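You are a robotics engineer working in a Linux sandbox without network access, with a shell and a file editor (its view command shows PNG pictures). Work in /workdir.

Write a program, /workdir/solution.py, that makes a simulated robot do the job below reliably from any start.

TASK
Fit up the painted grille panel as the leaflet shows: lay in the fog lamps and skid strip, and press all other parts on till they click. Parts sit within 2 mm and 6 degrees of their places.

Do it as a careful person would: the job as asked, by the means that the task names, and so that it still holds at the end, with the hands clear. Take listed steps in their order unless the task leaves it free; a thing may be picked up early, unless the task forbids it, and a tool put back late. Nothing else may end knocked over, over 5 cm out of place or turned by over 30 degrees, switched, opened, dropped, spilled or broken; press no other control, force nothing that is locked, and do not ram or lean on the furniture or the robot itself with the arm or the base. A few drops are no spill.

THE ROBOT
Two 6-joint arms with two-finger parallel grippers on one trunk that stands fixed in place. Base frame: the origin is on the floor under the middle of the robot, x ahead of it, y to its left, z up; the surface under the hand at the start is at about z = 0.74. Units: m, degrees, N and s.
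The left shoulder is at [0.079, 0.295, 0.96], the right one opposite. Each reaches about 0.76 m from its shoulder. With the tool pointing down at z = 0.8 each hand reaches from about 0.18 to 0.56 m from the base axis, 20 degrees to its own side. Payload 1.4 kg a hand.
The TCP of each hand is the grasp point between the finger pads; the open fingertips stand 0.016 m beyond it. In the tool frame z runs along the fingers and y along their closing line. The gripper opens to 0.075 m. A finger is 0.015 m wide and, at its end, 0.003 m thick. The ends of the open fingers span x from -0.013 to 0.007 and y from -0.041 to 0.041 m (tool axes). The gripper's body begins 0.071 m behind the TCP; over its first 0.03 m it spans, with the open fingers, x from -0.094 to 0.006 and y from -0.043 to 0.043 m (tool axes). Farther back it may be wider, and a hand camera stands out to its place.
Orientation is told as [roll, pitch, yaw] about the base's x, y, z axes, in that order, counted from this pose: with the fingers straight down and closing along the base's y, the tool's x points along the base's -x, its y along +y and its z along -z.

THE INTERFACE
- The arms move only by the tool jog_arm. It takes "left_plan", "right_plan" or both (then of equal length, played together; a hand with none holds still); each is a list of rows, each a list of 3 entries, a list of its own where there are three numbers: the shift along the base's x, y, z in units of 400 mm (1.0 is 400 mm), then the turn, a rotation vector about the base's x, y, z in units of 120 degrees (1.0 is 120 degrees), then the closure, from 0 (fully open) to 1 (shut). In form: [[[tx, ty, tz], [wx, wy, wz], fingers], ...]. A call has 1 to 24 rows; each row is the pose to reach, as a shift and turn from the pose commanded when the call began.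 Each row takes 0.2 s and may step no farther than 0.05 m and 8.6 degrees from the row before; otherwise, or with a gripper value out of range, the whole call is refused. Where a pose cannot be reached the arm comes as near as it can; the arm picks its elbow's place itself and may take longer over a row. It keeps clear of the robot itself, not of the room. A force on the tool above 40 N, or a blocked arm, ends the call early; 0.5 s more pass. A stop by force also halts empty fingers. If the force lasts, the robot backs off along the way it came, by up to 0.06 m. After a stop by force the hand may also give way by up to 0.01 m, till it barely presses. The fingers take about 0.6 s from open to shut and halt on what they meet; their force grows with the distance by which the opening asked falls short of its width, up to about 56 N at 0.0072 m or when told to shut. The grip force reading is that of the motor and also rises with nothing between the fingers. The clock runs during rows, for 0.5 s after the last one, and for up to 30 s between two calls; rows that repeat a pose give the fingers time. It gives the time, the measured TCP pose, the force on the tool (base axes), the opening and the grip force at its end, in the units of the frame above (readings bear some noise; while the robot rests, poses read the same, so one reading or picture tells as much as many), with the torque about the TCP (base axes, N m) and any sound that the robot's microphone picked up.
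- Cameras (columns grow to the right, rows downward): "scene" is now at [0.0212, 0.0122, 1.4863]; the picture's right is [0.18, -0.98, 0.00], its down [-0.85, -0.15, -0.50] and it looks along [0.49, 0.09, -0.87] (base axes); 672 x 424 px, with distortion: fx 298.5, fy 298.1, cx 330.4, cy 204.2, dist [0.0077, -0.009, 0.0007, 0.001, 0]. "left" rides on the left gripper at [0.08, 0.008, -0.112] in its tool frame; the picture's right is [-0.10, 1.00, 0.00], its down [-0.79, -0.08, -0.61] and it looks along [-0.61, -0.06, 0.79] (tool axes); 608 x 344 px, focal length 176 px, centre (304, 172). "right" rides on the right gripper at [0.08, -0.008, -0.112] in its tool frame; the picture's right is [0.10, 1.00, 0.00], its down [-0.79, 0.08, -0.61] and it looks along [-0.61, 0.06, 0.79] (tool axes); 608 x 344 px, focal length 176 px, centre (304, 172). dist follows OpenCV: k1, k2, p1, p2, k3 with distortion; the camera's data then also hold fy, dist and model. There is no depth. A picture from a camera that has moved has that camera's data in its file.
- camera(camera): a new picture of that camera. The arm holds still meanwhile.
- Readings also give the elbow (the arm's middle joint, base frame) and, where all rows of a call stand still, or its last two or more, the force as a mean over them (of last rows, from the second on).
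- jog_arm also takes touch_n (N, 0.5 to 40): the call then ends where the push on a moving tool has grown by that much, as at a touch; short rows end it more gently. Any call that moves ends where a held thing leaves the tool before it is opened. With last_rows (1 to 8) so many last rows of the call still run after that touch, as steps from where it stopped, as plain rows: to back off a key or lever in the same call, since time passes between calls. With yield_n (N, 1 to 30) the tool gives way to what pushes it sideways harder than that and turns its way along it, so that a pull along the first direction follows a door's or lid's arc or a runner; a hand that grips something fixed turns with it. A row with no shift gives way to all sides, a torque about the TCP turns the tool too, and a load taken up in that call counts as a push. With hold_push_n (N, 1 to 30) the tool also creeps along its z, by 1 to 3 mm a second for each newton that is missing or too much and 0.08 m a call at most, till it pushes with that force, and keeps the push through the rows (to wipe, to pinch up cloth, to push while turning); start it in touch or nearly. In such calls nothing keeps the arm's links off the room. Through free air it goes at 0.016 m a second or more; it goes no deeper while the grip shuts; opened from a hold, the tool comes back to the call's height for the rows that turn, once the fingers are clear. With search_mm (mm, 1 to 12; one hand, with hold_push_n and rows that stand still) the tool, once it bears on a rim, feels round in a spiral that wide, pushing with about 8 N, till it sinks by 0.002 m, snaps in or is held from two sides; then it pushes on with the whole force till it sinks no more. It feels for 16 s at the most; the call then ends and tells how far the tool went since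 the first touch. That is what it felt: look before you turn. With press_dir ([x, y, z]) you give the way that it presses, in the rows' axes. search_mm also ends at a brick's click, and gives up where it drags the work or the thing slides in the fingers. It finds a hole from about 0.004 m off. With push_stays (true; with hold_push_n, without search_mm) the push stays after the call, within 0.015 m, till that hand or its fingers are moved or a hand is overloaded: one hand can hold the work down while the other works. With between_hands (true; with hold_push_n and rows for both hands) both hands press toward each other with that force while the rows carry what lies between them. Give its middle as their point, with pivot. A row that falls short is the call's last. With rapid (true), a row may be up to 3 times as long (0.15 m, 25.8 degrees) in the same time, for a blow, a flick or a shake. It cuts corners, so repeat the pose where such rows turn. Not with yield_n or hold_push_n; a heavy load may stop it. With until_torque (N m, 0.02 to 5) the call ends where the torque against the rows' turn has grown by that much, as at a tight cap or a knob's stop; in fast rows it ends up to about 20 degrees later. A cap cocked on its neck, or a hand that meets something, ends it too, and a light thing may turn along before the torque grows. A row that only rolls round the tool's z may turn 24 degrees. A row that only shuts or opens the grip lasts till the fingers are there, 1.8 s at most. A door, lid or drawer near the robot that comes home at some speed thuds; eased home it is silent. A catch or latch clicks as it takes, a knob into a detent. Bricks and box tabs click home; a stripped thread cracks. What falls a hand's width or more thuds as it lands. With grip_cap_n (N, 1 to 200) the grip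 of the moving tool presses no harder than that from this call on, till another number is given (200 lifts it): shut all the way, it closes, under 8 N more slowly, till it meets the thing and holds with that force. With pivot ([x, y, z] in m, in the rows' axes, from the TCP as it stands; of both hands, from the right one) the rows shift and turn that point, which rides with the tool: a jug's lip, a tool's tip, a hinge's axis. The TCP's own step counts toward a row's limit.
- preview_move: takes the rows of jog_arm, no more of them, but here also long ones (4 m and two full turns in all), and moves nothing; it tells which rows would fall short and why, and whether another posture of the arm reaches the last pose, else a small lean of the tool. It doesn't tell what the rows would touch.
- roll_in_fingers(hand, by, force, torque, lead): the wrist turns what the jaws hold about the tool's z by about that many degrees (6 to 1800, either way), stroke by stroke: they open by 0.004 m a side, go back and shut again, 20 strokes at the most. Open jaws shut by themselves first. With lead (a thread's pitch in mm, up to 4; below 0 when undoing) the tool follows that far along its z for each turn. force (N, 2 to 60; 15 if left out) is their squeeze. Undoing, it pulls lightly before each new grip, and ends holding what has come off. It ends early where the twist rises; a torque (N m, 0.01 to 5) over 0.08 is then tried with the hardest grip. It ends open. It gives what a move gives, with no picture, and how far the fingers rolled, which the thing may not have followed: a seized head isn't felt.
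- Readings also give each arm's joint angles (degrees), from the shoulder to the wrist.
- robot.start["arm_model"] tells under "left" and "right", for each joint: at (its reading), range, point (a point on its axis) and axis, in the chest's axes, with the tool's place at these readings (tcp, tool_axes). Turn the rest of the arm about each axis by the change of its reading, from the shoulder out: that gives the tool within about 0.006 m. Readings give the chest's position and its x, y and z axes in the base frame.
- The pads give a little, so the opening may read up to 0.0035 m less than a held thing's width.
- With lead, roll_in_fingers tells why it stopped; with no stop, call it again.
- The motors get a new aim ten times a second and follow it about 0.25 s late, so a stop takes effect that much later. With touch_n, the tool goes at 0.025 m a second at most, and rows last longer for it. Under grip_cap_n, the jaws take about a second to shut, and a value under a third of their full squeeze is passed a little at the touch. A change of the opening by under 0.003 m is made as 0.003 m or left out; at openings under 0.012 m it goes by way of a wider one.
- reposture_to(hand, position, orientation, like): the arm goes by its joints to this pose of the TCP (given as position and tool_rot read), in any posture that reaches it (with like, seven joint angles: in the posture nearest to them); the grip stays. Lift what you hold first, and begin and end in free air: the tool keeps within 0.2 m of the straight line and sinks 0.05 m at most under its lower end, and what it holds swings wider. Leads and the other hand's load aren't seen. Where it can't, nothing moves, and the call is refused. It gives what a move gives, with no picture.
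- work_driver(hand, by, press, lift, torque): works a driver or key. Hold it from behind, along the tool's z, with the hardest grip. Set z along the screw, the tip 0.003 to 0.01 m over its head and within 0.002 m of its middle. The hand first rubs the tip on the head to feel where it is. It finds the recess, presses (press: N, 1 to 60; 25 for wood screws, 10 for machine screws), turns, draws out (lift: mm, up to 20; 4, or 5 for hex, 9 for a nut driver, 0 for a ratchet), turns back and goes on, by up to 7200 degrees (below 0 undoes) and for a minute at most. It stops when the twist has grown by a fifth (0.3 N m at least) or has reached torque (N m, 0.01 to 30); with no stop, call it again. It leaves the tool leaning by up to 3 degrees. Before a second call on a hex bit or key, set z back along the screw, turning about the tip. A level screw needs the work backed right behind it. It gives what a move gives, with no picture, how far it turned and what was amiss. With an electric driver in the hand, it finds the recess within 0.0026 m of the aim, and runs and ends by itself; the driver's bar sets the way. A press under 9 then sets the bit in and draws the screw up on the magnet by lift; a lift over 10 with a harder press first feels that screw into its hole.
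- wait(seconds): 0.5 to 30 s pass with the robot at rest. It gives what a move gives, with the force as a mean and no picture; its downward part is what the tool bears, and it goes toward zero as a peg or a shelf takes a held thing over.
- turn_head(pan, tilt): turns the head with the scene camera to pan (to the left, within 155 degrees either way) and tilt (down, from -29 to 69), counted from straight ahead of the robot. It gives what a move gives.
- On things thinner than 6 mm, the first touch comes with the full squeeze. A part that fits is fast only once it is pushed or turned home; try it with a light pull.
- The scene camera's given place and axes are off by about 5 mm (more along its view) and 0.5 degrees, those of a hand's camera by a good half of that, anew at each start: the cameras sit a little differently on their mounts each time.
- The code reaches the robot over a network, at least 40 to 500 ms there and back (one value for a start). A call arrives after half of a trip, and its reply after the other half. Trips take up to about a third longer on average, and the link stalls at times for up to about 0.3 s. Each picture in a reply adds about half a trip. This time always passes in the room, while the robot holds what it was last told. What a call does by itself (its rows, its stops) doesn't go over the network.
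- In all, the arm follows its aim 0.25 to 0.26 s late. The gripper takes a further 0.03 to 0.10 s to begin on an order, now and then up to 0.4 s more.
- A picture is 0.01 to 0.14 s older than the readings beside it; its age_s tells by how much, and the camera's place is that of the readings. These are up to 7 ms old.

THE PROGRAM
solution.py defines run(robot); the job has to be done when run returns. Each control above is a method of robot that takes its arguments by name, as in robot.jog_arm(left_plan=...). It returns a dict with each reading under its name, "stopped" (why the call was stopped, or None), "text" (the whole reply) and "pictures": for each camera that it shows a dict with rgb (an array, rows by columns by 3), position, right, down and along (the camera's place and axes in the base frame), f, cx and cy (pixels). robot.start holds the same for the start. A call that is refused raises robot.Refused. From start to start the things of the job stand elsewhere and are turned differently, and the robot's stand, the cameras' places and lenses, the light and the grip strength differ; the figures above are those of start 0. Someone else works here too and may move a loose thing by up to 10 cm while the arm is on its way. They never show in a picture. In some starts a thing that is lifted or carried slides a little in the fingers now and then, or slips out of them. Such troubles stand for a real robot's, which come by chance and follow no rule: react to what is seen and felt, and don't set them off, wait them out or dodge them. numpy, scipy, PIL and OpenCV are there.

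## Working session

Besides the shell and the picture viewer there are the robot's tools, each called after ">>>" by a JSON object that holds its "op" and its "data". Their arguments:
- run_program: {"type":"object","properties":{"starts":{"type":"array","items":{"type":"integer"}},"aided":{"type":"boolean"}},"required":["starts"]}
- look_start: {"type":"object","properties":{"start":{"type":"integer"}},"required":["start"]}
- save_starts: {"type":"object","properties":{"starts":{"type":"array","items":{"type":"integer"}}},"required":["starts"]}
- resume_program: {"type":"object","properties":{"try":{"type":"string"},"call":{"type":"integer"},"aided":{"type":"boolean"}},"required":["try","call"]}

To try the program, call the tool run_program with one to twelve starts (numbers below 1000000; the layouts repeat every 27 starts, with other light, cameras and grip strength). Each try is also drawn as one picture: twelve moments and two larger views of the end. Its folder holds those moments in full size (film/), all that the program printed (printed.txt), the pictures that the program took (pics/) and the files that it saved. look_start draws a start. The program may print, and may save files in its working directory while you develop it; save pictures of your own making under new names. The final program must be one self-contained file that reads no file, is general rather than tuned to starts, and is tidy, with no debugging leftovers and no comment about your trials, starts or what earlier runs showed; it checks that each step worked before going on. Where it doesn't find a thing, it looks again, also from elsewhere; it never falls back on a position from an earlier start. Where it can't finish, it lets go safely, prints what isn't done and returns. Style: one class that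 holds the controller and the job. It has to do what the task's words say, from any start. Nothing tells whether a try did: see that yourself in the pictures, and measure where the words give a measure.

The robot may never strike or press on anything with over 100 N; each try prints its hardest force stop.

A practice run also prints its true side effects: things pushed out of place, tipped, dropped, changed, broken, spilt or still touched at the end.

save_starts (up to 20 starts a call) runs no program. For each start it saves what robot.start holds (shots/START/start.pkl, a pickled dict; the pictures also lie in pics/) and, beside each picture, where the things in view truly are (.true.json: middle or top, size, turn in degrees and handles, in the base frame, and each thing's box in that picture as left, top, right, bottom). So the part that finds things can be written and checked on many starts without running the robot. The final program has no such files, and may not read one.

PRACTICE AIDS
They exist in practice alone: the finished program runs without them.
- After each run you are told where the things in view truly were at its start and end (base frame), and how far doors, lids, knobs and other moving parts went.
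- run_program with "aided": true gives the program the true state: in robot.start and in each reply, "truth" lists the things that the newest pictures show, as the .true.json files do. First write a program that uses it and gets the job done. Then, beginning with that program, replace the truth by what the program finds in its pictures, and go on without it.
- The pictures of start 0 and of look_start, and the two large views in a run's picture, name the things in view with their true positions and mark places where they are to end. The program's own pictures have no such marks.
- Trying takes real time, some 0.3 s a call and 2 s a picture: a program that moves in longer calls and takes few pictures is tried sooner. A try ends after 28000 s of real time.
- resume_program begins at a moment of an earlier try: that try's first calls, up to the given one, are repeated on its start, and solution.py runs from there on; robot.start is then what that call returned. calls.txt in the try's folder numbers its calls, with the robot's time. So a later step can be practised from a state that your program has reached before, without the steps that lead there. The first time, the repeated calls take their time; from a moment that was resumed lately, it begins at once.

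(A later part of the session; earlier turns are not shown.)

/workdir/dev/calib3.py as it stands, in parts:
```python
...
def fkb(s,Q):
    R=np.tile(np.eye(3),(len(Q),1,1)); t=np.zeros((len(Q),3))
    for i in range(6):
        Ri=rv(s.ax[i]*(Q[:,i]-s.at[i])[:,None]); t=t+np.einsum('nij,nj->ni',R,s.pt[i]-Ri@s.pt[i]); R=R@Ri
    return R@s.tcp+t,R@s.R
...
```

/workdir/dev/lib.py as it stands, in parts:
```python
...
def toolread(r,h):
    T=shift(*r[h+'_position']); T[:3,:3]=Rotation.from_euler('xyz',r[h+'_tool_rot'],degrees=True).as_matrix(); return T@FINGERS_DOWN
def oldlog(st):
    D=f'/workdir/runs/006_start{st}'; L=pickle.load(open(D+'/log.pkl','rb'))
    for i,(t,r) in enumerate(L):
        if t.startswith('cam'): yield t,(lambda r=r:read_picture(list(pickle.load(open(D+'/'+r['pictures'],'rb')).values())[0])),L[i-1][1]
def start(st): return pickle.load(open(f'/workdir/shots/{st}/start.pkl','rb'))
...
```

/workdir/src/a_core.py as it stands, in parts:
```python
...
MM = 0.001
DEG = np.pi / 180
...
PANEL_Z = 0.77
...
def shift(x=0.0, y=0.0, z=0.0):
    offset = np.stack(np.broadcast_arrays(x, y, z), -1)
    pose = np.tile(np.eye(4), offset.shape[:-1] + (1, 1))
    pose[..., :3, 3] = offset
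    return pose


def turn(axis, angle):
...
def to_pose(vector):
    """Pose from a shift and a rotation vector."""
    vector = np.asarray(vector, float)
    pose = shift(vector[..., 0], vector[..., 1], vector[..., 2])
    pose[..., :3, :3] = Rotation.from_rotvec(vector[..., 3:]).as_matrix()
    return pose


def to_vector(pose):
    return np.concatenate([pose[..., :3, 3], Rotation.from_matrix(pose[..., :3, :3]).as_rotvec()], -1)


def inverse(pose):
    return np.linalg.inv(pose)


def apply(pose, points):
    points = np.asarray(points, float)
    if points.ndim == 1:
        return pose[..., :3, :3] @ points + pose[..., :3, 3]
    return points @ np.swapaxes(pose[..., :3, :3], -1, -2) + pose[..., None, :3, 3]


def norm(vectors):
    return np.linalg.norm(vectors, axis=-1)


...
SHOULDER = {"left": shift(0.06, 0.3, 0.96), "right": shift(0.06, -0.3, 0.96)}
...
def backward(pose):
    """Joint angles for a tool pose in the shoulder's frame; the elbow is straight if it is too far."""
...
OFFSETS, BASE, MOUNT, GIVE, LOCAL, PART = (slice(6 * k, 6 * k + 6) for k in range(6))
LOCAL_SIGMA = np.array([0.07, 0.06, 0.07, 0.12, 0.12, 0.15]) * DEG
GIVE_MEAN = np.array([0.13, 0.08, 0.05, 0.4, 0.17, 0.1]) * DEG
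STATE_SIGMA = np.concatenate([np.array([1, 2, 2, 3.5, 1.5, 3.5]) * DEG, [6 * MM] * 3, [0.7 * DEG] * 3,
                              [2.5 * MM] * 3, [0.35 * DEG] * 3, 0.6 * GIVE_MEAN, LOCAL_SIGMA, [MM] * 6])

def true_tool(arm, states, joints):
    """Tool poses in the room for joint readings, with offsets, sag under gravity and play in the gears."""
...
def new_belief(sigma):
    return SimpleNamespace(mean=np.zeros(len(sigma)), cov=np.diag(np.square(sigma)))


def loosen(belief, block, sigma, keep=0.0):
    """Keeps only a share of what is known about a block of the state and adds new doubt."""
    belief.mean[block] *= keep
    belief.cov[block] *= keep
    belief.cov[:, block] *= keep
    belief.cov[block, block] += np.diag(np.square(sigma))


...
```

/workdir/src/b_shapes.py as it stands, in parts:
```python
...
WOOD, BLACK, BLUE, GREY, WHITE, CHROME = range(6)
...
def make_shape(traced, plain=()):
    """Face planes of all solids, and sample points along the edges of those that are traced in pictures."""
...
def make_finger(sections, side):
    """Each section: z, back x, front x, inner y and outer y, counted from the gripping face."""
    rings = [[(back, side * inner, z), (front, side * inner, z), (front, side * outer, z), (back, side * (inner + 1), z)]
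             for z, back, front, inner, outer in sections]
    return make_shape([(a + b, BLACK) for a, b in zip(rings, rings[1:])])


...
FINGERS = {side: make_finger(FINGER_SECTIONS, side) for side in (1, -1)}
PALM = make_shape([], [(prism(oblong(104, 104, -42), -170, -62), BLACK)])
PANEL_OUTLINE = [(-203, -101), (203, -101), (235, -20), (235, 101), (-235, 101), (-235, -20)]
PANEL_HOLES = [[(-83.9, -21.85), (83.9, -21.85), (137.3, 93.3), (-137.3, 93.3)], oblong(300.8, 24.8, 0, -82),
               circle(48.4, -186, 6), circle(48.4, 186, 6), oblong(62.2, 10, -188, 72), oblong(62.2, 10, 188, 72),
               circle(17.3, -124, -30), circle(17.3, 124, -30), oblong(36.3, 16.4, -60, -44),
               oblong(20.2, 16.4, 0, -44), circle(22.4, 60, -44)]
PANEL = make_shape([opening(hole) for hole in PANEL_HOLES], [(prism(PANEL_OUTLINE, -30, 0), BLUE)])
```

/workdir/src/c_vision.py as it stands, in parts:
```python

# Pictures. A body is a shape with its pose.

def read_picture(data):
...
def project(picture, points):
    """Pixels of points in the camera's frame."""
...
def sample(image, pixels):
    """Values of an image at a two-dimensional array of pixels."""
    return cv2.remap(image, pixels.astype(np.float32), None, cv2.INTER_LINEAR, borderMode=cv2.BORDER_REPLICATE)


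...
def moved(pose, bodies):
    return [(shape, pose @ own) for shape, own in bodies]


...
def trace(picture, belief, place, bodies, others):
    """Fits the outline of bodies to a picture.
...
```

```bash
cd /workdir/src && python3 - <<'E'
import re
s=open('b_shapes.py').read()
s=re.sub(r"FINGER_SECTIONS = .*\n","FINGER_SECTIONS = [(16.9, -5, 5.9, 0.15, 2.7), (5, -15.9, 6.3, 0.15, 4.5), (-10.8, -29.9, 6.5, 1, 7.2),\n                   (-46.3, -58.9, 6.3, 2.6, 22.3), (-66, -72, 6.3, 3, 25)]\n",s)
s=s.replace("    return make_shape([(a + b, BLACK) for a, b in zip(rings, rings[1:])])","    pieces = [(a + b, BLACK) for a, b in zip(rings, rings[1:])]\n    return make_shape(pieces[:-1], pieces[-1:])")
open('b_shapes.py','w').write(s)
s=open('a_core.py').read()
s=s.replace("[2.5 * MM] * 3, [0.35 * DEG] * 3","[2 * MM, 2.5 * MM, 3.5 * MM], [0.35 * DEG] * 3")
open('a_core.py','w').write(s)
E
cat >> c_vision.py <<'E'


def top_view(picture, image, xs, ys, z):
    """An image of the picture, laid out on a level grid with x along its rows."""
    grid = np.stack(np.broadcast_arrays(xs[:, None], ys[None], z), -1)
    return sample(image, project(picture, apply(inverse(picture.pose), grid)))


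def find_panel(picture):
    """Pose of the panel in the room, or None; x runs to the right along it and y away from the robot."""
    cell = 4 * MM
    xs, ys = np.arange(0.05, 0.95, cell), np.arange(-0.7, 0.7, cell)
    view = top_view(picture, picture.rgb, xs, ys, PANEL_Z)
    blueness = np.clip(4 * (view[..., 2] - view[..., 0]) / (view.mean(-1) + 20), -1, 1)
    patches = [(np.multiply(PANEL_OUTLINE, [1.08, 1.16]), -1), (PANEL_OUTLINE, 1)] + [(h, -0.5) for h in PANEL_HOLES]
    matches = []
    for yaw in np.arange(-120, -59, 1.5) * DEG:
        template = np.zeros((111, 151), np.float32)
        for patch, value in patches:
            cells = np.dot(patch, turn("z", yaw)[:2, :2].T) * MM / cell + [55, 75]
            cv2.fillPoly(template, [np.int32(16 * cells[:, ::-1])], value, shift=4)
        _, score, _, (column, row) = cv2.minMaxLoc(cv2.matchTemplate(blueness, template, cv2.TM_CCORR))
        matches.append((score, shift(xs[row + 55], ys[column + 75], PANEL_Z) @ turn("z", yaw)))
    rough = max(matches, key=lambda match: match[0])[1]
    belief = new_belief([*SCENE_SIGMA, 8 * MM, 8 * MM, 0, 0, 0, 2 * DEG])
    fit = trace(picture, belief, lambda s: inverse(picture.pose @ to_pose(s[..., :6])) @ rough @ to_pose(s[..., 6:]),
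                [(PANEL, shift())], [])
    return rough @ to_pose(fit.mean[6:]) if fit.share > 0.6 else None
E
sed -i 's/^# Pictures. A body is a shape with its pose.$/# Pictures. A body is a shape with its pose.\n\nSCENE_SIGMA = [4 * MM, 4 * MM, 8 * MM, 0.4 * DEG, 0.4 * DEG, 0.4 * DEG]\n/' c_vision.py
cd ../dev; cat > oldcal.py <<'E'
from lib import *
U=np.array([MM,MM,MM,DEG,DEG,DEG])
def hand(w): return [(FINGERS[s],shift(y=s*w/2)) for s in (1,-1)]
def calib(st,fing=True,verbose=False):
    L=list(oldlog(st)); panel=find_panel(L[1][1]()); s0=start(st); out={}
    for h in('left','right'):
        arm=SimpleNamespace(name=h,play=0.,belief=new_belief(STATE_SIGMA),mount=inverse(toolread(s0,h))@read_picture(s0['pictures'][h]).pose,joints=np.zeros(6)); arm.belief.mean[GIVE]=GIVE_MEAN
        if fing:
          for t,p,rd in L:
            if h+' fing' in t and rd[h+'_gripper_width']>.02:
                arm.belief=trace(p(),arm.belief,lambda s:inverse(arm.mount@to_pose(s[...,MOUNT])),hand(rd[h+'_gripper_width']),[(PALM,inverse(arm.mount))])
        E=[];t0=time.time()
        for t,p,rd in L:
            if not any(h+' '+k in t for k in('panel','shut','touch','push')): continue
            pic=p(); q=backward(inverse(SHOULDER[h])@pic.pose@inverse(arm.mount)); d=q-arm.joints; arm.joints=q; arm.play=np.clip(arm.play-d[0]/(.13*DEG),-1,1)
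            keep=.8*np.exp(-norm(d)/.5); loosen(arm.belief,LOCAL,LOCAL_SIGMA*np.sqrt(1-keep**2),keep)
            T0=true_tool(arm,arm.belief.mean,q); M=arm.mount@to_pose(arm.belief.mean[MOUNT])
            if 'push' in t or 'touch' in t: loosen(arm.belief,LOCAL,LOCAL_SIGMA*5,0)
            f=trace(pic,arm.belief,lambda s:inverse(true_tool(arm,s,q)@arm.mount@to_pose(s[...,MOUNT])),[(PANEL,panel)],moved(inverse(M),hand(rd[h+'_gripper_width'])+[(PALM,shift())]))
            if f.share>.6: arm.belief=f
            T=true_tool(arm,arm.belief.mean,q); e=np.r_[(T-T0)[:3,3],to_vector(T@inverse(T0))[3:]]/U; E.append(np.r_[e,f.share,f.length,f.surprise])
            if verbose and ('touch' in t or 'push' in t): print('   ',t,'tip z',min(apply(T@o,s.corners)[:,2].min() for s,o in hand(0))*1e3,e)
        E=np.array(E); m=arm.belief.mean
        if verbose:
            print(st,h,'share',E[:12,6],'min',E[:,6].min(),'time',round((time.time()-t0)/len(E),2))
            print('   innov',norm(E[:10,:3]),'rms',np.sqrt((E[10:32,:6]**2).mean(0)),'small',np.sqrt((E[33:68,:6]**2).mean(0)),'surp',np.percentile(E[:68,8],[50,90,100]))
            print('   mount',m[MOUNT]/U,'give',m[GIVE]/DEG,'base',m[BASE]/U,'off',m[OFFSETS]/DEG)
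        loosen(arm.belief,LOCAL,LOCAL_SIGMA,0); out[h]=arm
    return panel,out
if __name__=='__main__':
    for st in(0,1,7):
        for fing in(False,True): r=calib(st,fing,True)
        pickle.dump(r,open(f'/workdir/dev/cal{st}.pkl','wb'))
E
time python3 oldcal.py
```

```text
    cam left touch tip z 769.7470840614839 [ 0.25  0.19  0.13  0.   -0.    0.03]
    cam left push tip z 769.4807602716675 [-0.04 -0.36  1.34 -0.03 -0.08 -0.03]
    cam left push tip z 769.4671403413283 [-0.04 -0.08  1.9   0.01 -0.07  0.  ]
0 left share [1. 1. 1. 1. 1. 1. 1. 1. 1. 1. 1. 1.] min 0.28991226101058765 time 0.08
   innov [9.11 5.04 0.86 1.05 1.19 0.12 0.72 0.62 0.49 0.21] rms [0.37 0.33 0.23 0.06 0.07 0.06] small [0.17 0.2  0.22 0.02 0.04 0.04] surp [0.98 1.56 6.57]
   mount [ 0.58 -0.49 -1.92 -0.08 -0.12 -0.13] give [0.14 0.03 0.05 0.28 0.16 0.1 ] base [15.6  -2.78 -5.57  0.01 -0.45 -0.17] off [-0.37 -0.04 -0.06  1.81  0.19 -1.3 ]
    cam right touch tip z 769.8989093018022 [ 0.67 -0.75 -0.09  0.04  0.08 -0.04]
    cam right push tip z 769.8463857925564 [-0.12  0.69  1.1   0.04 -0.07  0.1 ]
    cam right push tip z 769.8153779101499 [-0.1   0.01  1.78  0.04 -0.03  0.07]
0 right share [0.99 1.   1.   1.   1.   0.98 0.97 0.99 1.   0.99 1.   0.99] min 0.9596521405891543 time 0.09
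   innov [8.26 2.17 2.17 1.12 1.23 2.49 1.68 0.9  0.77 1.54] rms [0.33 0.47 0.26 0.05 0.06 0.1 ] small [0.22 0.25 0.25 0.03 0.04 0.03] surp [1.27 1.9  2.65]
   mount [-0.21 -4.61 -0.9  -0.03  0.11  0.1 ] give [0.1  0.03 0.04 0.38 0.15 0.05] base [ 2.54 -1.52 -2.   -0.23 -0.16 -0.12] off [-0.21 -0.48  0.38 -1.05 -0.15  2.21]
    cam left touch tip z 770.5223349492194 [0.16 0.21 0.14 0.   0.01 0.04]
    cam left push tip z 770.2565914019079 [-0.07 -0.37  1.34 -0.03 -0.08 -0.03]
    cam left push tip z 770.2207853381972 [-0.07 -0.08  1.88  0.01 -0.07 -0.  ]
0 left share [1. 1. 1. 1. 1. 1. 1. 1. 1. 1. 1. 1.] min 0.302508060140632 time 0.09
   innov [11.43  4.28  0.32  0.9   0.64  0.33  0.82  0.52  0.59  0.39] rms [0.38 0.56 0.23 0.09 0.07 0.07] small [0.17 0.2  0.22 0.02 0.04 0.04] surp [1.04 1.6  7.31]
   mount [ 0.64 -0.91 -1.11 -0.13 -0.09 -0.11] give [0.14 0.03 0.05 0.35 0.17 0.11] base [15.69 -2.79 -5.18  0.02 -0.47 -0.17] off [-0.38 -0.16 -0.01  1.84  0.16 -1.29]
    cam right touch tip z 770.601815664328 [ 0.58 -0.79  0.01  0.03  0.08 -0.05]
    cam right push tip z 770.5523494924112 [-0.13  0.68  1.12  0.04 -0.07  0.1 ]
    cam right push tip z 770.4972020089972 [-0.11  0.    1.78  0.04 -0.03  0.07]
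0 right share [0.99 1.   1.   0.99 1.   0.98 0.97 0.99 1.   0.99 1.   0.99] min 0.958450844924885 time 0.09
   innov [12.1   1.52  0.45  1.13  1.83  1.53  1.24  0.86  0.69  1.4 ] rms [0.51 0.55 0.26 0.05 0.08 0.1 ] small [0.22 0.26 0.25 0.03 0.04 0.03] surp [1.28 2.05 2.73]
   mount [-0.07 -4.95 -0.15 -0.06  0.17  0.04] give [0.1  0.03 0.05 0.41 0.16 0.07] base [ 2.32 -1.9  -1.33 -0.22 -0.16 -0.12] off [-0.2  -0.44  0.36 -1.07 -0.16  2.12]
    cam left touch tip z 769.3150090213103 [-0.4   0.65  0.68 -0.14 -0.01 -0.13]
    cam left push tip z 769.1877095738455 [ 0.1   0.04  2.07 -0.05 -0.06 -0.06]
    cam left push tip z 768.995215848083 [-0.17  0.07  3.29 -0.08 -0.07 -0.12]
1 left share [1.   1.   1.   1.   1.   1.   0.99 0.99 1.   1.   1.   0.99] min 0.9780741538902079 time 0.09
   innov [17.54  4.48  1.57  0.85  0.57  0.77  8.35  4.25  4.14  1.03] rms [1.37 1.07 0.47 0.13 0.23 0.2 ] small [0.42 0.34 0.28 0.03 0.11 0.07] surp [1.77 4.74 7.47]
   mount [-0.74 -1.03  0.7   0.16  0.19  0.14] give [0.14 0.05 0.02 0.66 0.13 0.03] base [ 21.83   8.81 -15.74  -0.18  -0.73  -0.15] off [-0.32  0.76 -2.9   6.52  0.19 -3.02]
    cam right touch tip z 769.3588611993598 [-0.05  0.01  0.14  0.03 -0.06 -0.04]
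    cam right push tip z 769.3982246141678 [-0.12 -0.07  0.68 -0.04 -0.06 -0.02]
    cam right push tip z 769.2861080437589 [-0.23  0.1   0.57  0.01 -0.09  0.04]
1 right share [1.   0.99 0.99 1.   0.99 0.99 0.99 1.   0.99 0.99 1.   1.  ] min 0.9850591699287143 time 0.09
   innov [11.4   5.39  1.41  1.66  1.15  1.01  0.97  1.13  0.76  0.92] rms [0.32 0.39 0.25 0.06 0.07 0.07] small [0.11 0.15 0.11 0.03 0.02 0.03] surp [1.07 1.67 2.29]
   mount [-0.09  0.6   0.36 -0.15 -0.1  -0.09] give [0.11 0.05 0.04 0.43 0.17 0.07] base [-5.3   7.9  -4.58 -0.1  -1.43 -0.27] off [-0.54  0.61 -0.1  -1.84  0.64  1.68]
    cam left touch tip z 769.6331276893445 [-0.5   0.35  0.64 -0.16 -0.02 -0.12]
    cam left push tip z 769.4708564408105 [ 0.04 -0.09  2.03 -0.07 -0.06 -0.05]
    cam left push tip z 769.2480173460549 [-0.27 -0.03  3.25 -0.09 -0.06 -0.11]
1 left share [1.   1.   1.   1.   1.   1.   0.99 1.   1.   1.   1.   1.  ] min 0.9595705077367658 time 0.09
   innov [17.21  5.99  0.91  1.55  0.97  0.79  6.99  2.95  4.09  0.41] rms [1.21 1.33 0.5  0.19 0.23 0.22] small [0.43 0.34 0.27 0.04 0.11 0.07] surp [1.94 4.88 8.83]
   mount [ 0.01 -0.93  1.57  0.06  0.33  0.25] give [0.14 0.04 0.01 0.89 0.14 0.08] base [ 21.88   9.56 -14.58  -0.1   -0.7   -0.19] off [-0.41  0.87 -2.89  6.34  0.02 -2.88]
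    cam right touch tip z 770.0527922705144 [-0.09  0.08  0.13  0.04 -0.05 -0.04]
    cam right push tip z 770.0778548153273 [-0.13 -0.04  0.67 -0.03 -0.06 -0.01]
    cam right push tip z 769.9533995264029 [-0.25  0.12  0.56  0.01 -0.09  0.04]
1 right share [1.   1.   1.   1.   1.   0.98 0.99 1.   1.   0.99 1.   1.  ] min 0.98455807818855 time 0.1
   innov [10.4   5.61  1.28  1.2   0.97  1.52  1.39  1.03  0.89  0.76] rms [0.4  0.63 0.24 0.1  0.08 0.07] small [0.11 0.17 0.11 0.03 0.02 0.03] surp [1.21 1.92 2.39]
   mount [-0.29  0.25  1.22 -0.2  -0.09 -0.14] give [0.11 0.05 0.05 0.48 0.18 0.07] base [-5.62  7.87 -3.64 -0.11 -1.4  -0.27] off [-0.54  0.65 -0.1  -1.87  0.65  1.63]
    cam left touch tip z 769.329253708222 [ 0.16  0.33  0.53 -0.04  0.04  0.07]
    cam left push tip z 769.2947943126014 [ 0.08 -0.08  1.76  0.01 -0.05 -0.03]
    cam left push tip z 769.1503494394549 [ 0.09  0.02  2.42 -0.04 -0.09 -0.04]
7 left share [1.   0.99 1.   0.99 1.   1.   1.   1.   1.   1.   0.98 1.  ] min 0.9814708236790772 time 0.1
   innov [8.82 4.25 1.98 0.58 1.34 1.19 0.87 0.97 1.09 0.76] rms [1.03 0.31 0.7  0.08 0.18 0.09] small [0.22 0.21 0.18 0.03 0.05 0.05] surp [1.52 2.09 6.55]
   mount [-1.58 -2.07  0.02  0.02 -0.16 -0.02] give [0.15 0.05 0.04 0.38 0.18 0.15] base [ 18.97   4.63 -10.5    0.24  -0.84  -0.1 ] off [-0.17  0.34 -1.11  4.33  0.16  1.66]
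    cam right touch tip z 769.5932218322179 [ 0.32 -0.08 -0.07  0.05 -0.01  0.  ]
    cam right push tip z 769.5755666848005 [ 0.08  0.05  0.29  0.02 -0.04  0.02]
    cam right push tip z 769.5134976619958 [-0.01  0.12  0.64  0.04 -0.06  0.07]
7 right share [1.   1.   0.98 0.99 1.   0.99 1.   0.99 1.   1.   1.   1.  ] min 0.9756413264229495 time 0.08
   innov [19.6   3.98  1.79  2.75  0.56  0.63  1.53  1.82  0.52  0.23] rms [0.55 0.57 0.43 0.05 0.08 0.11] small [0.19 0.19 0.17 0.02 0.04 0.03] surp [0.99 2.39 3.66]
   mount [ 0.36  2.5  -3.47 -0.06  0.3   0.13] give [0.12 0.04 0.05 0.25 0.14 0.06] base [-16.56   9.73  -3.84  -0.22  -0.78  -0.31] off [-0.55  0.17 -0.53 -4.03  0.59  5.55]
    cam left touch tip z 770.3319441469732 [ 0.08  0.28  0.54 -0.04  0.06  0.07]
    cam left push tip z 770.296461118391 [ 0.07 -0.11  1.76  0.01 -0.05 -0.03]
    cam left push tip z 770.1457328479262 [ 0.04  0.01  2.42 -0.05 -0.08 -0.04]
7 left share [1.   0.99 1.   0.99 1.   1.   1.   0.99 1.   1.   0.98 1.  ] min 0.9816421966367052 time 0.09
   innov [10.71  5.21  1.79  0.45  0.73  1.23  0.78  0.79  0.6   1.02] rms [1.12 0.46 0.61 0.1  0.2  0.08] small [0.21 0.22 0.18 0.03 0.04 0.04] surp [1.64 2.17 6.7 ]
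   mount [-1.78 -2.6   1.07 -0.03  0.01 -0.11] give [0.15 0.05 0.04 0.46 0.2  0.14] base [19.03  4.71 -9.72  0.21 -0.87 -0.12] off [-0.19  0.27 -1.06  4.33  0.11  1.51]
    cam right touch tip z 770.1823217138143 [ 0.21 -0.06 -0.05  0.05 -0.01  0.01]
    cam right push tip z 770.1864845447184 [ 0.02  0.06  0.32  0.01 -0.03  0.01]
    cam right push tip z 770.1260701459983 [-0.06  0.12  0.65  0.03 -0.05  0.07]
7 right share [1.   1.   0.98 0.99 1.   0.99 1.   0.99 1.   1.   1.   0.99] min 0.9773206545209057 time 0.08
   innov [16.7   4.35  1.01  0.66  0.49  1.15  0.77  2.11  1.17  0.9 ] rms [0.65 0.67 0.35 0.07 0.09 0.12] small [0.19 0.19 0.17 0.02 0.04 0.03] surp [1.11 2.16 3.27]
   mount [ 0.87  2.25 -2.65 -0.1   0.17  0.29] give [0.12 0.04 0.06 0.29 0.15 0.07] base [-16.77   9.54  -3.49  -0.22  -0.8   -0.3 ] off [-0.55  0.17 -0.55 -4.01  0.61  5.74]
real	1m19.449s
user	2m33.261s
sys	0m3.644s
```

```bash
cd /workdir/dev && sed -i 's/\[6 \* MM\] \* 3, \[0.7 \* DEG\] \* 3/[16 * MM, 9 * MM, 9 * MM], [0.7 * DEG] * 3/; s/GIVE_MEAN = np.array(\[0.13, 0.08, 0.05, 0.4, 0.17, 0.1\])/GIVE_MEAN = np.array([0.13, 0.045, 0.045, 0.4, 0.17, 0.09])/' ../src/a_core.py && python3 - <<'E'
s=open('oldcal.py').read()
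s=s.replace("            if verbose and ('touch' in t or 'push' in t):","            if verbose==2 and h=='left' and len(E)<33: print(len(E),(q/DEG).round(),e,E[-1][6:], (T[:3,3]*1e3).round())\n            if verbose==3 and ('touch' in t or 'push' in t):")
open('oldcal.py','w').write(s)
E
python3 -c "
from oldcal import *
calib(1,True,2); calib(7,True,1)"
```

```text
1 [-37.  47.  70.  54.  23.  38.] [10.05 13.54  0.26  3.37  3.3  -3.37] [  1.   339.31   1.85] [458.  71. 834.]
2 [-42.  31.  99.  19.  20.  27.] [ 0.61  1.28 -3.52 -0.04  0.25 -0.08] [  1.   559.15   2.74] [444.  27. 836.]
3 [-40.  50.  66.  41.  17.  17.] [-0.58  0.13 -0.18  0.05 -0.01  0.05] [  1.   531.17   0.99] [492.   6. 834.]
4 [-47.  37.  79.  56.  14.  14.] [ 0.85  0.71 -0.16  0.16 -0.12  0.08] [  1.   239.35   1.86] [378.  37. 866.]
5 [-43.  31.  98.  32.  -4.  -1.] [0.49 0.55 0.03 0.07 0.03 0.06] [  1.   247.7    1.32] [370.  23. 827.]
6 [-53.  53.  60.  42.  14.  -2.] [ 0.78  0.37 -0.29  0.08 -0.07  0.01] [  1.   399.64   1.  ] [430. -87. 833.]
7 [-35.  60.  38.  73.  -9. -31.] [-3.91  1.96 -0.33  0.53  0.84  0.67] [  0.64 184.74   6.34] [472.  27. 862.]
8 [-36.  39.  80.  53.  -1. -41.] [ 2.66 -0.88  0.89 -0.2  -0.64 -0.14] [  1.   184.44   4.16] [438.  80. 855.]
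9 [-44.  65.  41.  38. -16. -36.] [-2.38  2.96 -1.43  0.42  0.44  0.33] [  0.94 311.35   5.58] [ 508. -124.  826.]
10 [-39.  33.  95.  42.   2. -60.] [ 0.17  0.17 -0.19  0.1  -0.   -0.15] [  1.   200.68   1.38] [421.  86. 834.]
11 [-35.  61.  45.  48. -28. -56.] [-0.52  2.41 -1.71  0.19  0.25  0.17] [  0.99 355.32   4.01] [516. -56. 837.]
12 [-41.  68.  30.  59. -11. -44.] [-2.52  3.33 -0.67  0.29  0.63  0.44] [  0.98 348.29   7.4 ] [500. -60. 834.]
13 [-43.  29.  97.  44.   2. -34.] [-0.12  0.58 -0.33  0.19  0.03 -0.21] [  1.   204.29   1.9 ] [376.  76. 847.]
14 [-34.  22. 114.  19. -15. -29.] [-1.07  0.27 -0.28  0.02  0.03 -0.21] [  0.99 251.29   2.62] [390.  70. 825.]
15 [-58.  72.  23.  61.   4.   2.] [-1.97  1.28  1.08 -0.03  0.29  0.46] [  1.   403.13   5.72] [ 381. -153.  823.]
16 [-34.  18. 116.  18. -17.  -9.] [-0.82  0.26 -0.38  0.02  0.05 -0.14] [  1.   248.62   2.07] [373.  59. 846.]
17 [-48.  31. 105.   9.  -5.  13.] [-0.35 -0.12  1.18 -0.02 -0.17 -0.23] [  0.97 416.94   3.6 ] [372. -49. 819.]
18 [-48.  48.  62.  47.   3.  24.] [ 3.63 -0.85  0.28 -0.38 -0.47 -0.06] [  1.   506.35   6.57] [412. -74. 860.]
19 [-46.  52.  60.  55.  -1.  35.] [ 0.78 -0.62  0.09 -0.17 -0.13 -0.17] [  1.   460.31   2.49] [394. -55. 834.]
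20 [-39.  26. 104.  25.  12.  35.] [-1.11 -0.18 -0.31 -0.04  0.13 -0.1 ] [  1.   529.28   2.39] [411.  55. 840.]
21 [-41.  61.  44.  68.   3.  52.] [-0.97 -0.    0.68 -0.11  0.19  0.1 ] [  1.   593.31   2.75] [431. -31. 834.]
22 [-42.  36.  86.  42.  16.  61.] [-0.3  -0.99 -0.43 -0.03  0.01 -0.21] [  1.   452.45   2.3 ] [416.  21. 839.]
23 [-33.  41.  81.  41.   9.  64.] [ 0.6  -0.6   0.59 -0.15 -0.12 -0.01] [  1.   259.01   1.56] [467.  39. 832.]
24 [-46.  47.  67.  55.  -3.  92.] [ 0.91 -1.88  0.05 -0.27 -0.36 -0.35] [  1.   488.81   4.74] [386. -83. 851.]
25 [-41.  45.  73.  72.  19. 100.] [ 0.08 -0.63  0.19 -0.13  0.02 -0.09] [  1.   244.22   1.49] [391.  54. 835.]
26 [-29.  45.  75.  61.  -7.  96.] [-0.42 -1.27  0.29 -0.15  0.02 -0.12] [  1.   267.59   2.28] [428.  41. 837.]
27 [-33.  48.  62.  72.  10. 112.] [ 1.23 -2.6  -0.43 -0.35 -0.33 -0.23] [  1.   202.99   5.3 ] [463.  45. 862.]
28 [-22.  52.  58.  75. -19. 109.] [-0.29 -0.95 -0.76  0.03  0.09  0.06] [  1.   290.73   2.6 ] [467.  46. 869.]
29 [-24.  50.  62.  64.   6. 104.] [-0.39 -2.66 -0.51 -0.25 -0.01 -0.22] [  1.   139.5    4.28] [511.  86. 842.]
30 [-27.  51.  58.  62. -11.  83.] [ 0.54 -0.52 -0.09 -0.03 -0.12  0.04] [  1.   297.32   1.67] [482.  19. 868.]
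31 [-45.  51.  62.  61.  16.  71.] [ 0.31 -1.22 -0.12 -0.16 -0.07 -0.19] [  1.   449.35   2.82] [416. -19. 829.]
32 [-50.  59.  39.  75.  22.  51.] [ 0.75  0.45  0.15 -0.06 -0.01  0.19] [  1.   588.09   1.91] [414. -41. 871.]
1 left share [1.   1.   1.   1.   1.   1.   0.64 1.   0.94 1.   0.99 0.98] min 0.6385888635492971 time 0.09
   innov [16.86  3.79  0.62  1.12  0.74  0.91  4.39  2.94  4.06  0.31] rms [1.22 1.41 0.63 0.18 0.23 0.21] small [0.44 0.35 0.27 0.04 0.11 0.07] surp [1.83 4.91 7.4 ]
   mount [ 0.05 -0.95  1.69  0.08  0.31  0.24] give [0.14 0.04 0.02 0.87 0.15 0.08] base [ 22.44   9.84 -14.56  -0.09  -0.76  -0.2 ] off [-0.48  0.82 -2.8   6.31  0.01 -2.79]
1 right share [1.   1.   1.   1.   1.   0.98 0.99 1.   1.   0.99 1.   1.  ] min 0.9845590296231801 time 0.09
   innov [8.73 5.15 0.7  1.29 0.95 1.48 1.31 0.99 0.9  0.73] rms [0.39 0.63 0.24 0.1  0.07 0.07] small [0.11 0.17 0.11 0.03 0.02 0.03] surp [1.18 1.91 2.33]
   mount [-0.29  0.25  1.23 -0.2  -0.09 -0.14] give [0.11 0.04 0.04 0.49 0.18 0.07] base [-5.67  7.89 -3.6  -0.11 -1.4  -0.27] off [-0.54  0.68 -0.09 -1.87  0.65  1.63]
7 left share [1.   0.99 1.   0.99 0.99 1.   1.   0.99 1.   1.   0.98 1.  ] min 0.9809268786111591 time 0.09
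   innov [10.29  3.15  3.03  0.51  0.59  1.13  0.75  0.68  0.48  0.95] rms [1.13 0.45 0.61 0.1  0.19 0.08] small [0.21 0.22 0.18 0.03 0.04 0.04] surp [1.6  2.06 6.85]
   mount [-1.78 -2.59  1.06 -0.03  0.01 -0.11] give [0.15 0.05 0.04 0.47 0.2  0.13] base [19.12  4.74 -9.73  0.22 -0.88 -0.12] off [-0.21  0.28 -1.03  4.33  0.1   1.52]
7 right share [1.   1.   0.98 1.   1.   0.99 1.   0.99 1.   1.   1.   0.99] min 0.9781627687617638 time 0.09
   innov [13.53  2.98  1.01  0.45  0.57  1.09  0.86  2.14  1.18  0.88] rms [0.65 0.66 0.34 0.07 0.09 0.12] small [0.19 0.19 0.17 0.02 0.04 0.03] surp [1.12 2.01 3.27]
   mount [ 0.86  2.24 -2.65 -0.1   0.18  0.29] give [0.12 0.04 0.05 0.3  0.15 0.07] base [-16.88   9.58  -3.47  -0.22  -0.8   -0.31] off [-0.55  0.19 -0.55 -4.    0.61  5.75]
```

```bash
cd /workdir/dev && cat > /tmp/a.py <<'E'
import sys; sys.path.insert(0,'/workdir/dev')
from oldcal import *
OUT={}
for st in (0,1,7):
    panel,arms=calib(st); pickle.dump((panel,arms),open(f'/workdir/dev/cal{st}.pkl','wb'))
    for h,arm in arms.items():
        R=[]
        for t,p,rd in oldlog(st):
            if h+' panel' not in t: continue
            pic=p(); q=backward(inverse(SHOULDER[h])@pic.pose@inverse(arm.mount)); d=q-arm.joints; arm.joints=q; arm.play=np.clip(arm.play-d[0]/(.13*DEG),-1,1)
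            M=arm.mount@to_pose(arm.belief.mean[MOUNT]); T0=true_tool(arm,arm.belief.mean,q)
            f=trace(pic,new_belief([4*MM]*3+[1*DEG]*3),lambda s:inverse(T0@to_pose(s)@M),[(PANEL,panel)],moved(inverse(M),hand(rd[h+'_gripper_width'])+[(PALM,shift())]))
            R.append(dict(t=t,q=q,qr=np.radians(np.array(rd[h+'_joint angles'])[[0,1,3,4,5,6]]),play=arm.play,T=T0@to_pose(f.mean),cov=f.cov,share=f.share))
        OUT[st,h]=(arm,R)
pickle.dump(OUT,open('/workdir/dev/meas.pkl','wb'))
E
python3 /tmp/a.py; cat > /tmp/b.py <<'E'
import sys; sys.path.insert(0,'/workdir/dev')
from lib import *
import matplotlib; matplotlib.use('Agg'); import matplotlib.pyplot as plt
O=pickle.load(open('/workdir/dev/meas.pkl','rb'))
fig,ax=plt.subplots(4,6,figsize=(16,9))
for r,k in enumerate([(1,'left'),(7,'left'),(7,'right'),(0,'left')]):
    arm,R=O[k]; R=[x for x in R[:32] if x['share']>.9]; q=np.array([x['q'] for x in R]); arm.play=np.array([x['play'] for x in R])
    T0=true_tool(arm,arm.belief.mean,q); T=np.array([x['T'] for x in R]); A=turn('z',-q[:,0])[:,:3,:3]
    e=np.c_[np.einsum('nij,nj->ni',A,(T-T0)[:,:3,3])*1e3,np.einsum('nij,nj->ni',A,to_vector(T@inverse(T0))[:,3:])/DEG]
    for j in range(6): ax[r,j].scatter(q[:,2]/DEG,e[:,j],c=q[:,1:4].sum(1),cmap='jet'); ax[r,j].set_title(str(k)+['rad','tan','z','rx','ry','rz'][j])
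plt.tight_layout(); plt.savefig('/workdir/v/a.png',dpi=75)
E
python3 /tmp/b.py
```

```text
Traceback (most recent call last):
  File "/tmp/b.py", line 3, in <module>
    import matplotlib; matplotlib.use('Agg'); import matplotlib.pyplot as plt
    ^^^^^^^^^^^^^^^^^
ModuleNotFoundError: No module named 'matplotlib'
```

View /workdir/v/a.png

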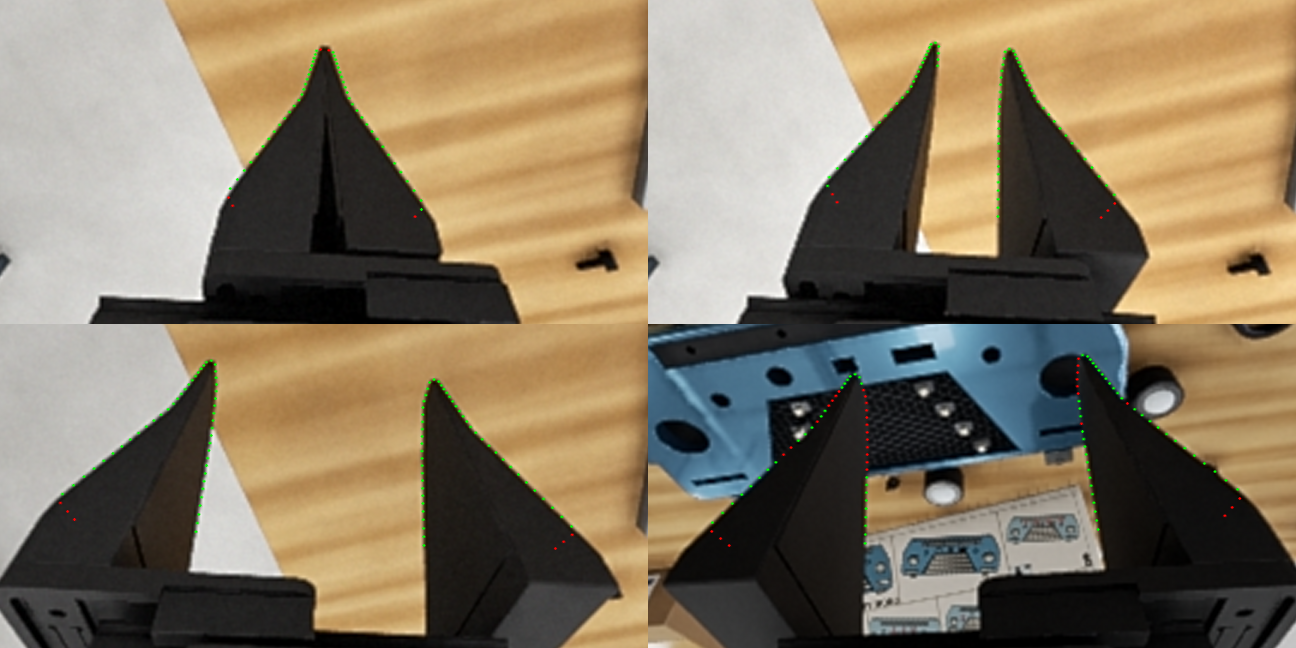

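```bash
cd /workdir/dev && rm -f ../v/*; cat > /tmp/b.py <<'E'
import sys; sys.path.insert(0,'/workdir/dev')
from lib import *
O=pickle.load(open('/workdir/dev/meas.pkl','rb'))
for r,k in enumerate([(1,'left'),(7,'left')]):
    arm,R=O[k]; R=[x for x in R[:32] if x['share']>.9]; q=np.array([x['q'] for x in R]); arm.play=np.array([x['play'] for x in R]); qr=np.array([x['qr'] for x in R])
    T0=true_tool(arm,arm.belief.mean,q); T=np.array([x['T'] for x in R]); A=turn('z',-q[:,0])[:,:3,:3]
    e=np.c_[np.einsum('nij,nj->ni',A,(T-T0)[:,:3,3])*1e3,np.einsum('nij,nj->ni',A,to_vector(T@inverse(T0))[:,3:])/DEG]
    print(k,abs(q-qr)[:,1:4].max(0)/DEG)
    for i in np.argsort(q[:,1:4].sum(1)): print(i,round(q[i,1:4].sum()/DEG-180),(q[i,1:4]/DEG).round(),np.sign(q[i]-q[i-1])[1:4],e[i][[0,2,4]])
E
python3 /tmp/b.py
```

```text
(1, 'left') [0.42 0.92 0.56]
8 -36 [65. 41. 38.] [ 1. -1. -1.] [-1.29  0.17  0.06]
16 -35 [ 31. 105.   9.] [ 1. -1. -1.] [-0.57  0.92 -0.28]
1 -31 [31. 99. 19.] [-1.  1. -1.] [-0.12 -0.4  -0.18]
15 -29 [ 18. 116.  18.] [-1.  1. -1.] [-0.94 -0.87 -0.13]
13 -25 [ 22. 114.  19.] [-1.  1. -1.] [-1.05 -0.86 -0.19]
10 -25 [61. 45. 48.] [ 1. -1.  1.] [-1.57 -0.44  0.01]
19 -25 [ 26. 104.  25.] [-1.  1. -1.] [-0.77 -0.48 -0.12]
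5 -25 [53. 60. 42.] [ 1. -1.  1.] [ 2.77  0.39 -0.17]
2 -23 [50. 66. 41.] [ 1. -1.  1.] [ 1.67  0.56 -0.17]
14 -23 [72. 23. 61.] [ 1. -1.  1.] [-2.9   0.3   0.12]
17 -23 [48. 62. 47.] [ 1. -1.  1.] [ 2.74  0.38 -0.2 ]
11 -23 [68. 30. 59.] [ 1. -1.  1.] [-4.72 -0.41  0.31]
4 -19 [31. 98. 32.] [-1.  1. -1.] [-0.49 -0.51 -0.02]
22 -17 [41. 81. 41.] [ 1. -1. -1.] [ 0.64  0.71 -0.07]
21 -15 [36. 86. 42.] [-1.  1. -1.] [ 0.02 -0.36 -0.  ]
18 -13 [52. 60. 55.] [ 1. -1.  1.] [ 1.97  0.32 -0.09]
23 -11 [47. 67. 55.] [ 1. -1.  1.] [ 1.93  0.34 -0.33]
9 -10 [33. 95. 42.] [-1.  1.  1.] [-0.43 -0.03  0.33]
12 -10 [29. 97. 44.] [-1.  1. -1.] [-0.74 -0.53  0.29]
7 -9 [39. 80. 53.] [-1.  1. -1.] [ 1.8   0.74 -0.1 ]
29 -9 [51. 58. 62.] [ 1. -1. -1.] [ 1.16 -0.11  0.01]
6 -8 [60. 38. 73.] [ 1. -1.  1.] [-3.86  0.32  0.4 ]
0 -8 [47. 70. 54.] [-1.  1. -1.] [0.73 0.65 0.04]
20 -8 [61. 44. 68.] [ 1. -1.  1.] [-1.55  0.42  0.02]
3 -8 [37. 79. 56.] [-1.  1.  1.] [ 0.58 -0.32  0.25]
31 -8 [59. 39. 75.] [ 1. -1.  1.] [0.54 0.51 0.1 ]
30 -6 [51. 62. 61.] [ 1.  1. -1.] [ 1.51  0.11 -0.04]
28 -4 [50. 62. 64.] [-1.  1. -1.] [ 1.4  -0.12  0.21]
26 1 [48. 62. 72.] [ 1. -1.  1.] [ 2.7   0.11 -0.14]
25 1 [45. 75. 61.] [-1.  1. -1.] [0.26 0.9  0.03]
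27 6 [52. 58. 75.] [ 1. -1.  1.] [ 1.01 -0.17  0.25]
24 10 [45. 73. 72.] [-1.  1.  1.] [0.52 0.83 0.05]
(7, 'left') [0.37 0.54 0.26]
1 -35 [ 18. 119.   8.] [-1.  1. -1.] [-0.3  -0.09 -0.07]
31 -32 [ 25. 102.  22.] [-1. -1. -1.] [ 0.05  0.21 -0.1 ]
20 -29 [58. 53. 40.] [ 1. -1.  1.] [ 0.42  0.52 -0.07]
19 -27 [ 11. 129.  13.] [-1.  1. -1.] [-0.03 -0.16  0.01]
3 -27 [35. 95. 23.] [-1.  1. -1.] [ 0.14 -0.23 -0.07]
8 -27 [ 30. 101.  22.] [ 1. -1. -1.] [-0.48 -0.12  0.13]
16 -26 [44. 73. 37.] [ 1. -1. -1.] [ 0.    0.52 -0.1 ]
17 -22 [47. 69. 42.] [ 1. -1.  1.] [ 0.19  0.41 -0.15]
23 -21 [  6. 129.  24.] [-1.  1. -1.] [0.18 0.41 0.05]
2 -18 [57. 52. 54.] [ 1. -1.  1.] [ 0.27  0.31 -0.12]
0 -13 [33. 95. 39.] [ 1. -1.  1.] [-0.23  0.41  0.03]
4 -13 [ 19. 108.  41.] [-1.  1.  1.] [0.   0.07 0.14]
9 -11 [44. 72. 53.] [ 1. -1.  1.] [-0.08  0.55  0.15]
26 -11 [42. 77. 50.] [ 1.  1. -1.] [ 0.77  0.23 -0.  ]
12 -11 [62. 33. 74.] [ 1. -1.  1.] [-3.74 -1.75  0.42]
29 -11 [28. 99. 42.] [-1.  1. -1.] [ 0.06  0.41 -0.08]
14 -9 [29. 95. 46.] [-1.  1. -1.] [ 0.1  -0.22  0.12]
7 -9 [ 22. 111.  38.] [-1.  1. -1.] [-0.34 -0.41  0.14]
28 -9 [32. 97. 43.] [-1.  1. -1.] [0.54 0.04 0.05]
27 -7 [46. 68. 59.] [ 1. -1.  1.] [1.25 0.02 0.08]
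15 -7 [29. 99. 45.] [ 1.  1. -1.] [-0.4   0.28  0.04]
30 -6 [ 25. 107.  42.] [-1.  1.  1.] [0.19 0.22 0.06]
18 -5 [ 23. 106.  46.] [-1.  1.  1.] [-0.84  0.36  0.22]
5 -4 [50. 57. 70.] [ 1. -1.  1.] [-0.07  0.21  0.02]
21 -3 [51. 64. 61.] [-1.  1.  1.] [ 0.28 -0.27  0.  ]
25 -3 [41. 76. 60.] [-1.  1. -1.] [ 0.61 -0.41 -0.01]
22 -3 [39. 86. 52.] [-1.  1. -1.] [0.48 0.4  0.08]
13 -3 [47. 70. 60.] [-1.  1. -1.] [-0.72 -0.06  0.31]
11 0 [49. 59. 71.] [ 1. -1.  1.] [0.68 0.25 0.35]
24 1 [42. 73. 66.] [ 1. -1.  1.] [ 1.23 -0.01 -0.09]
10 1 [45. 66. 70.] [ 1. -1.  1.] [ 0.64 -0.19  0.12]
6 9 [44. 72. 74.] [-1.  1.  1.] [ 0.55 -0.14  0.33]
```

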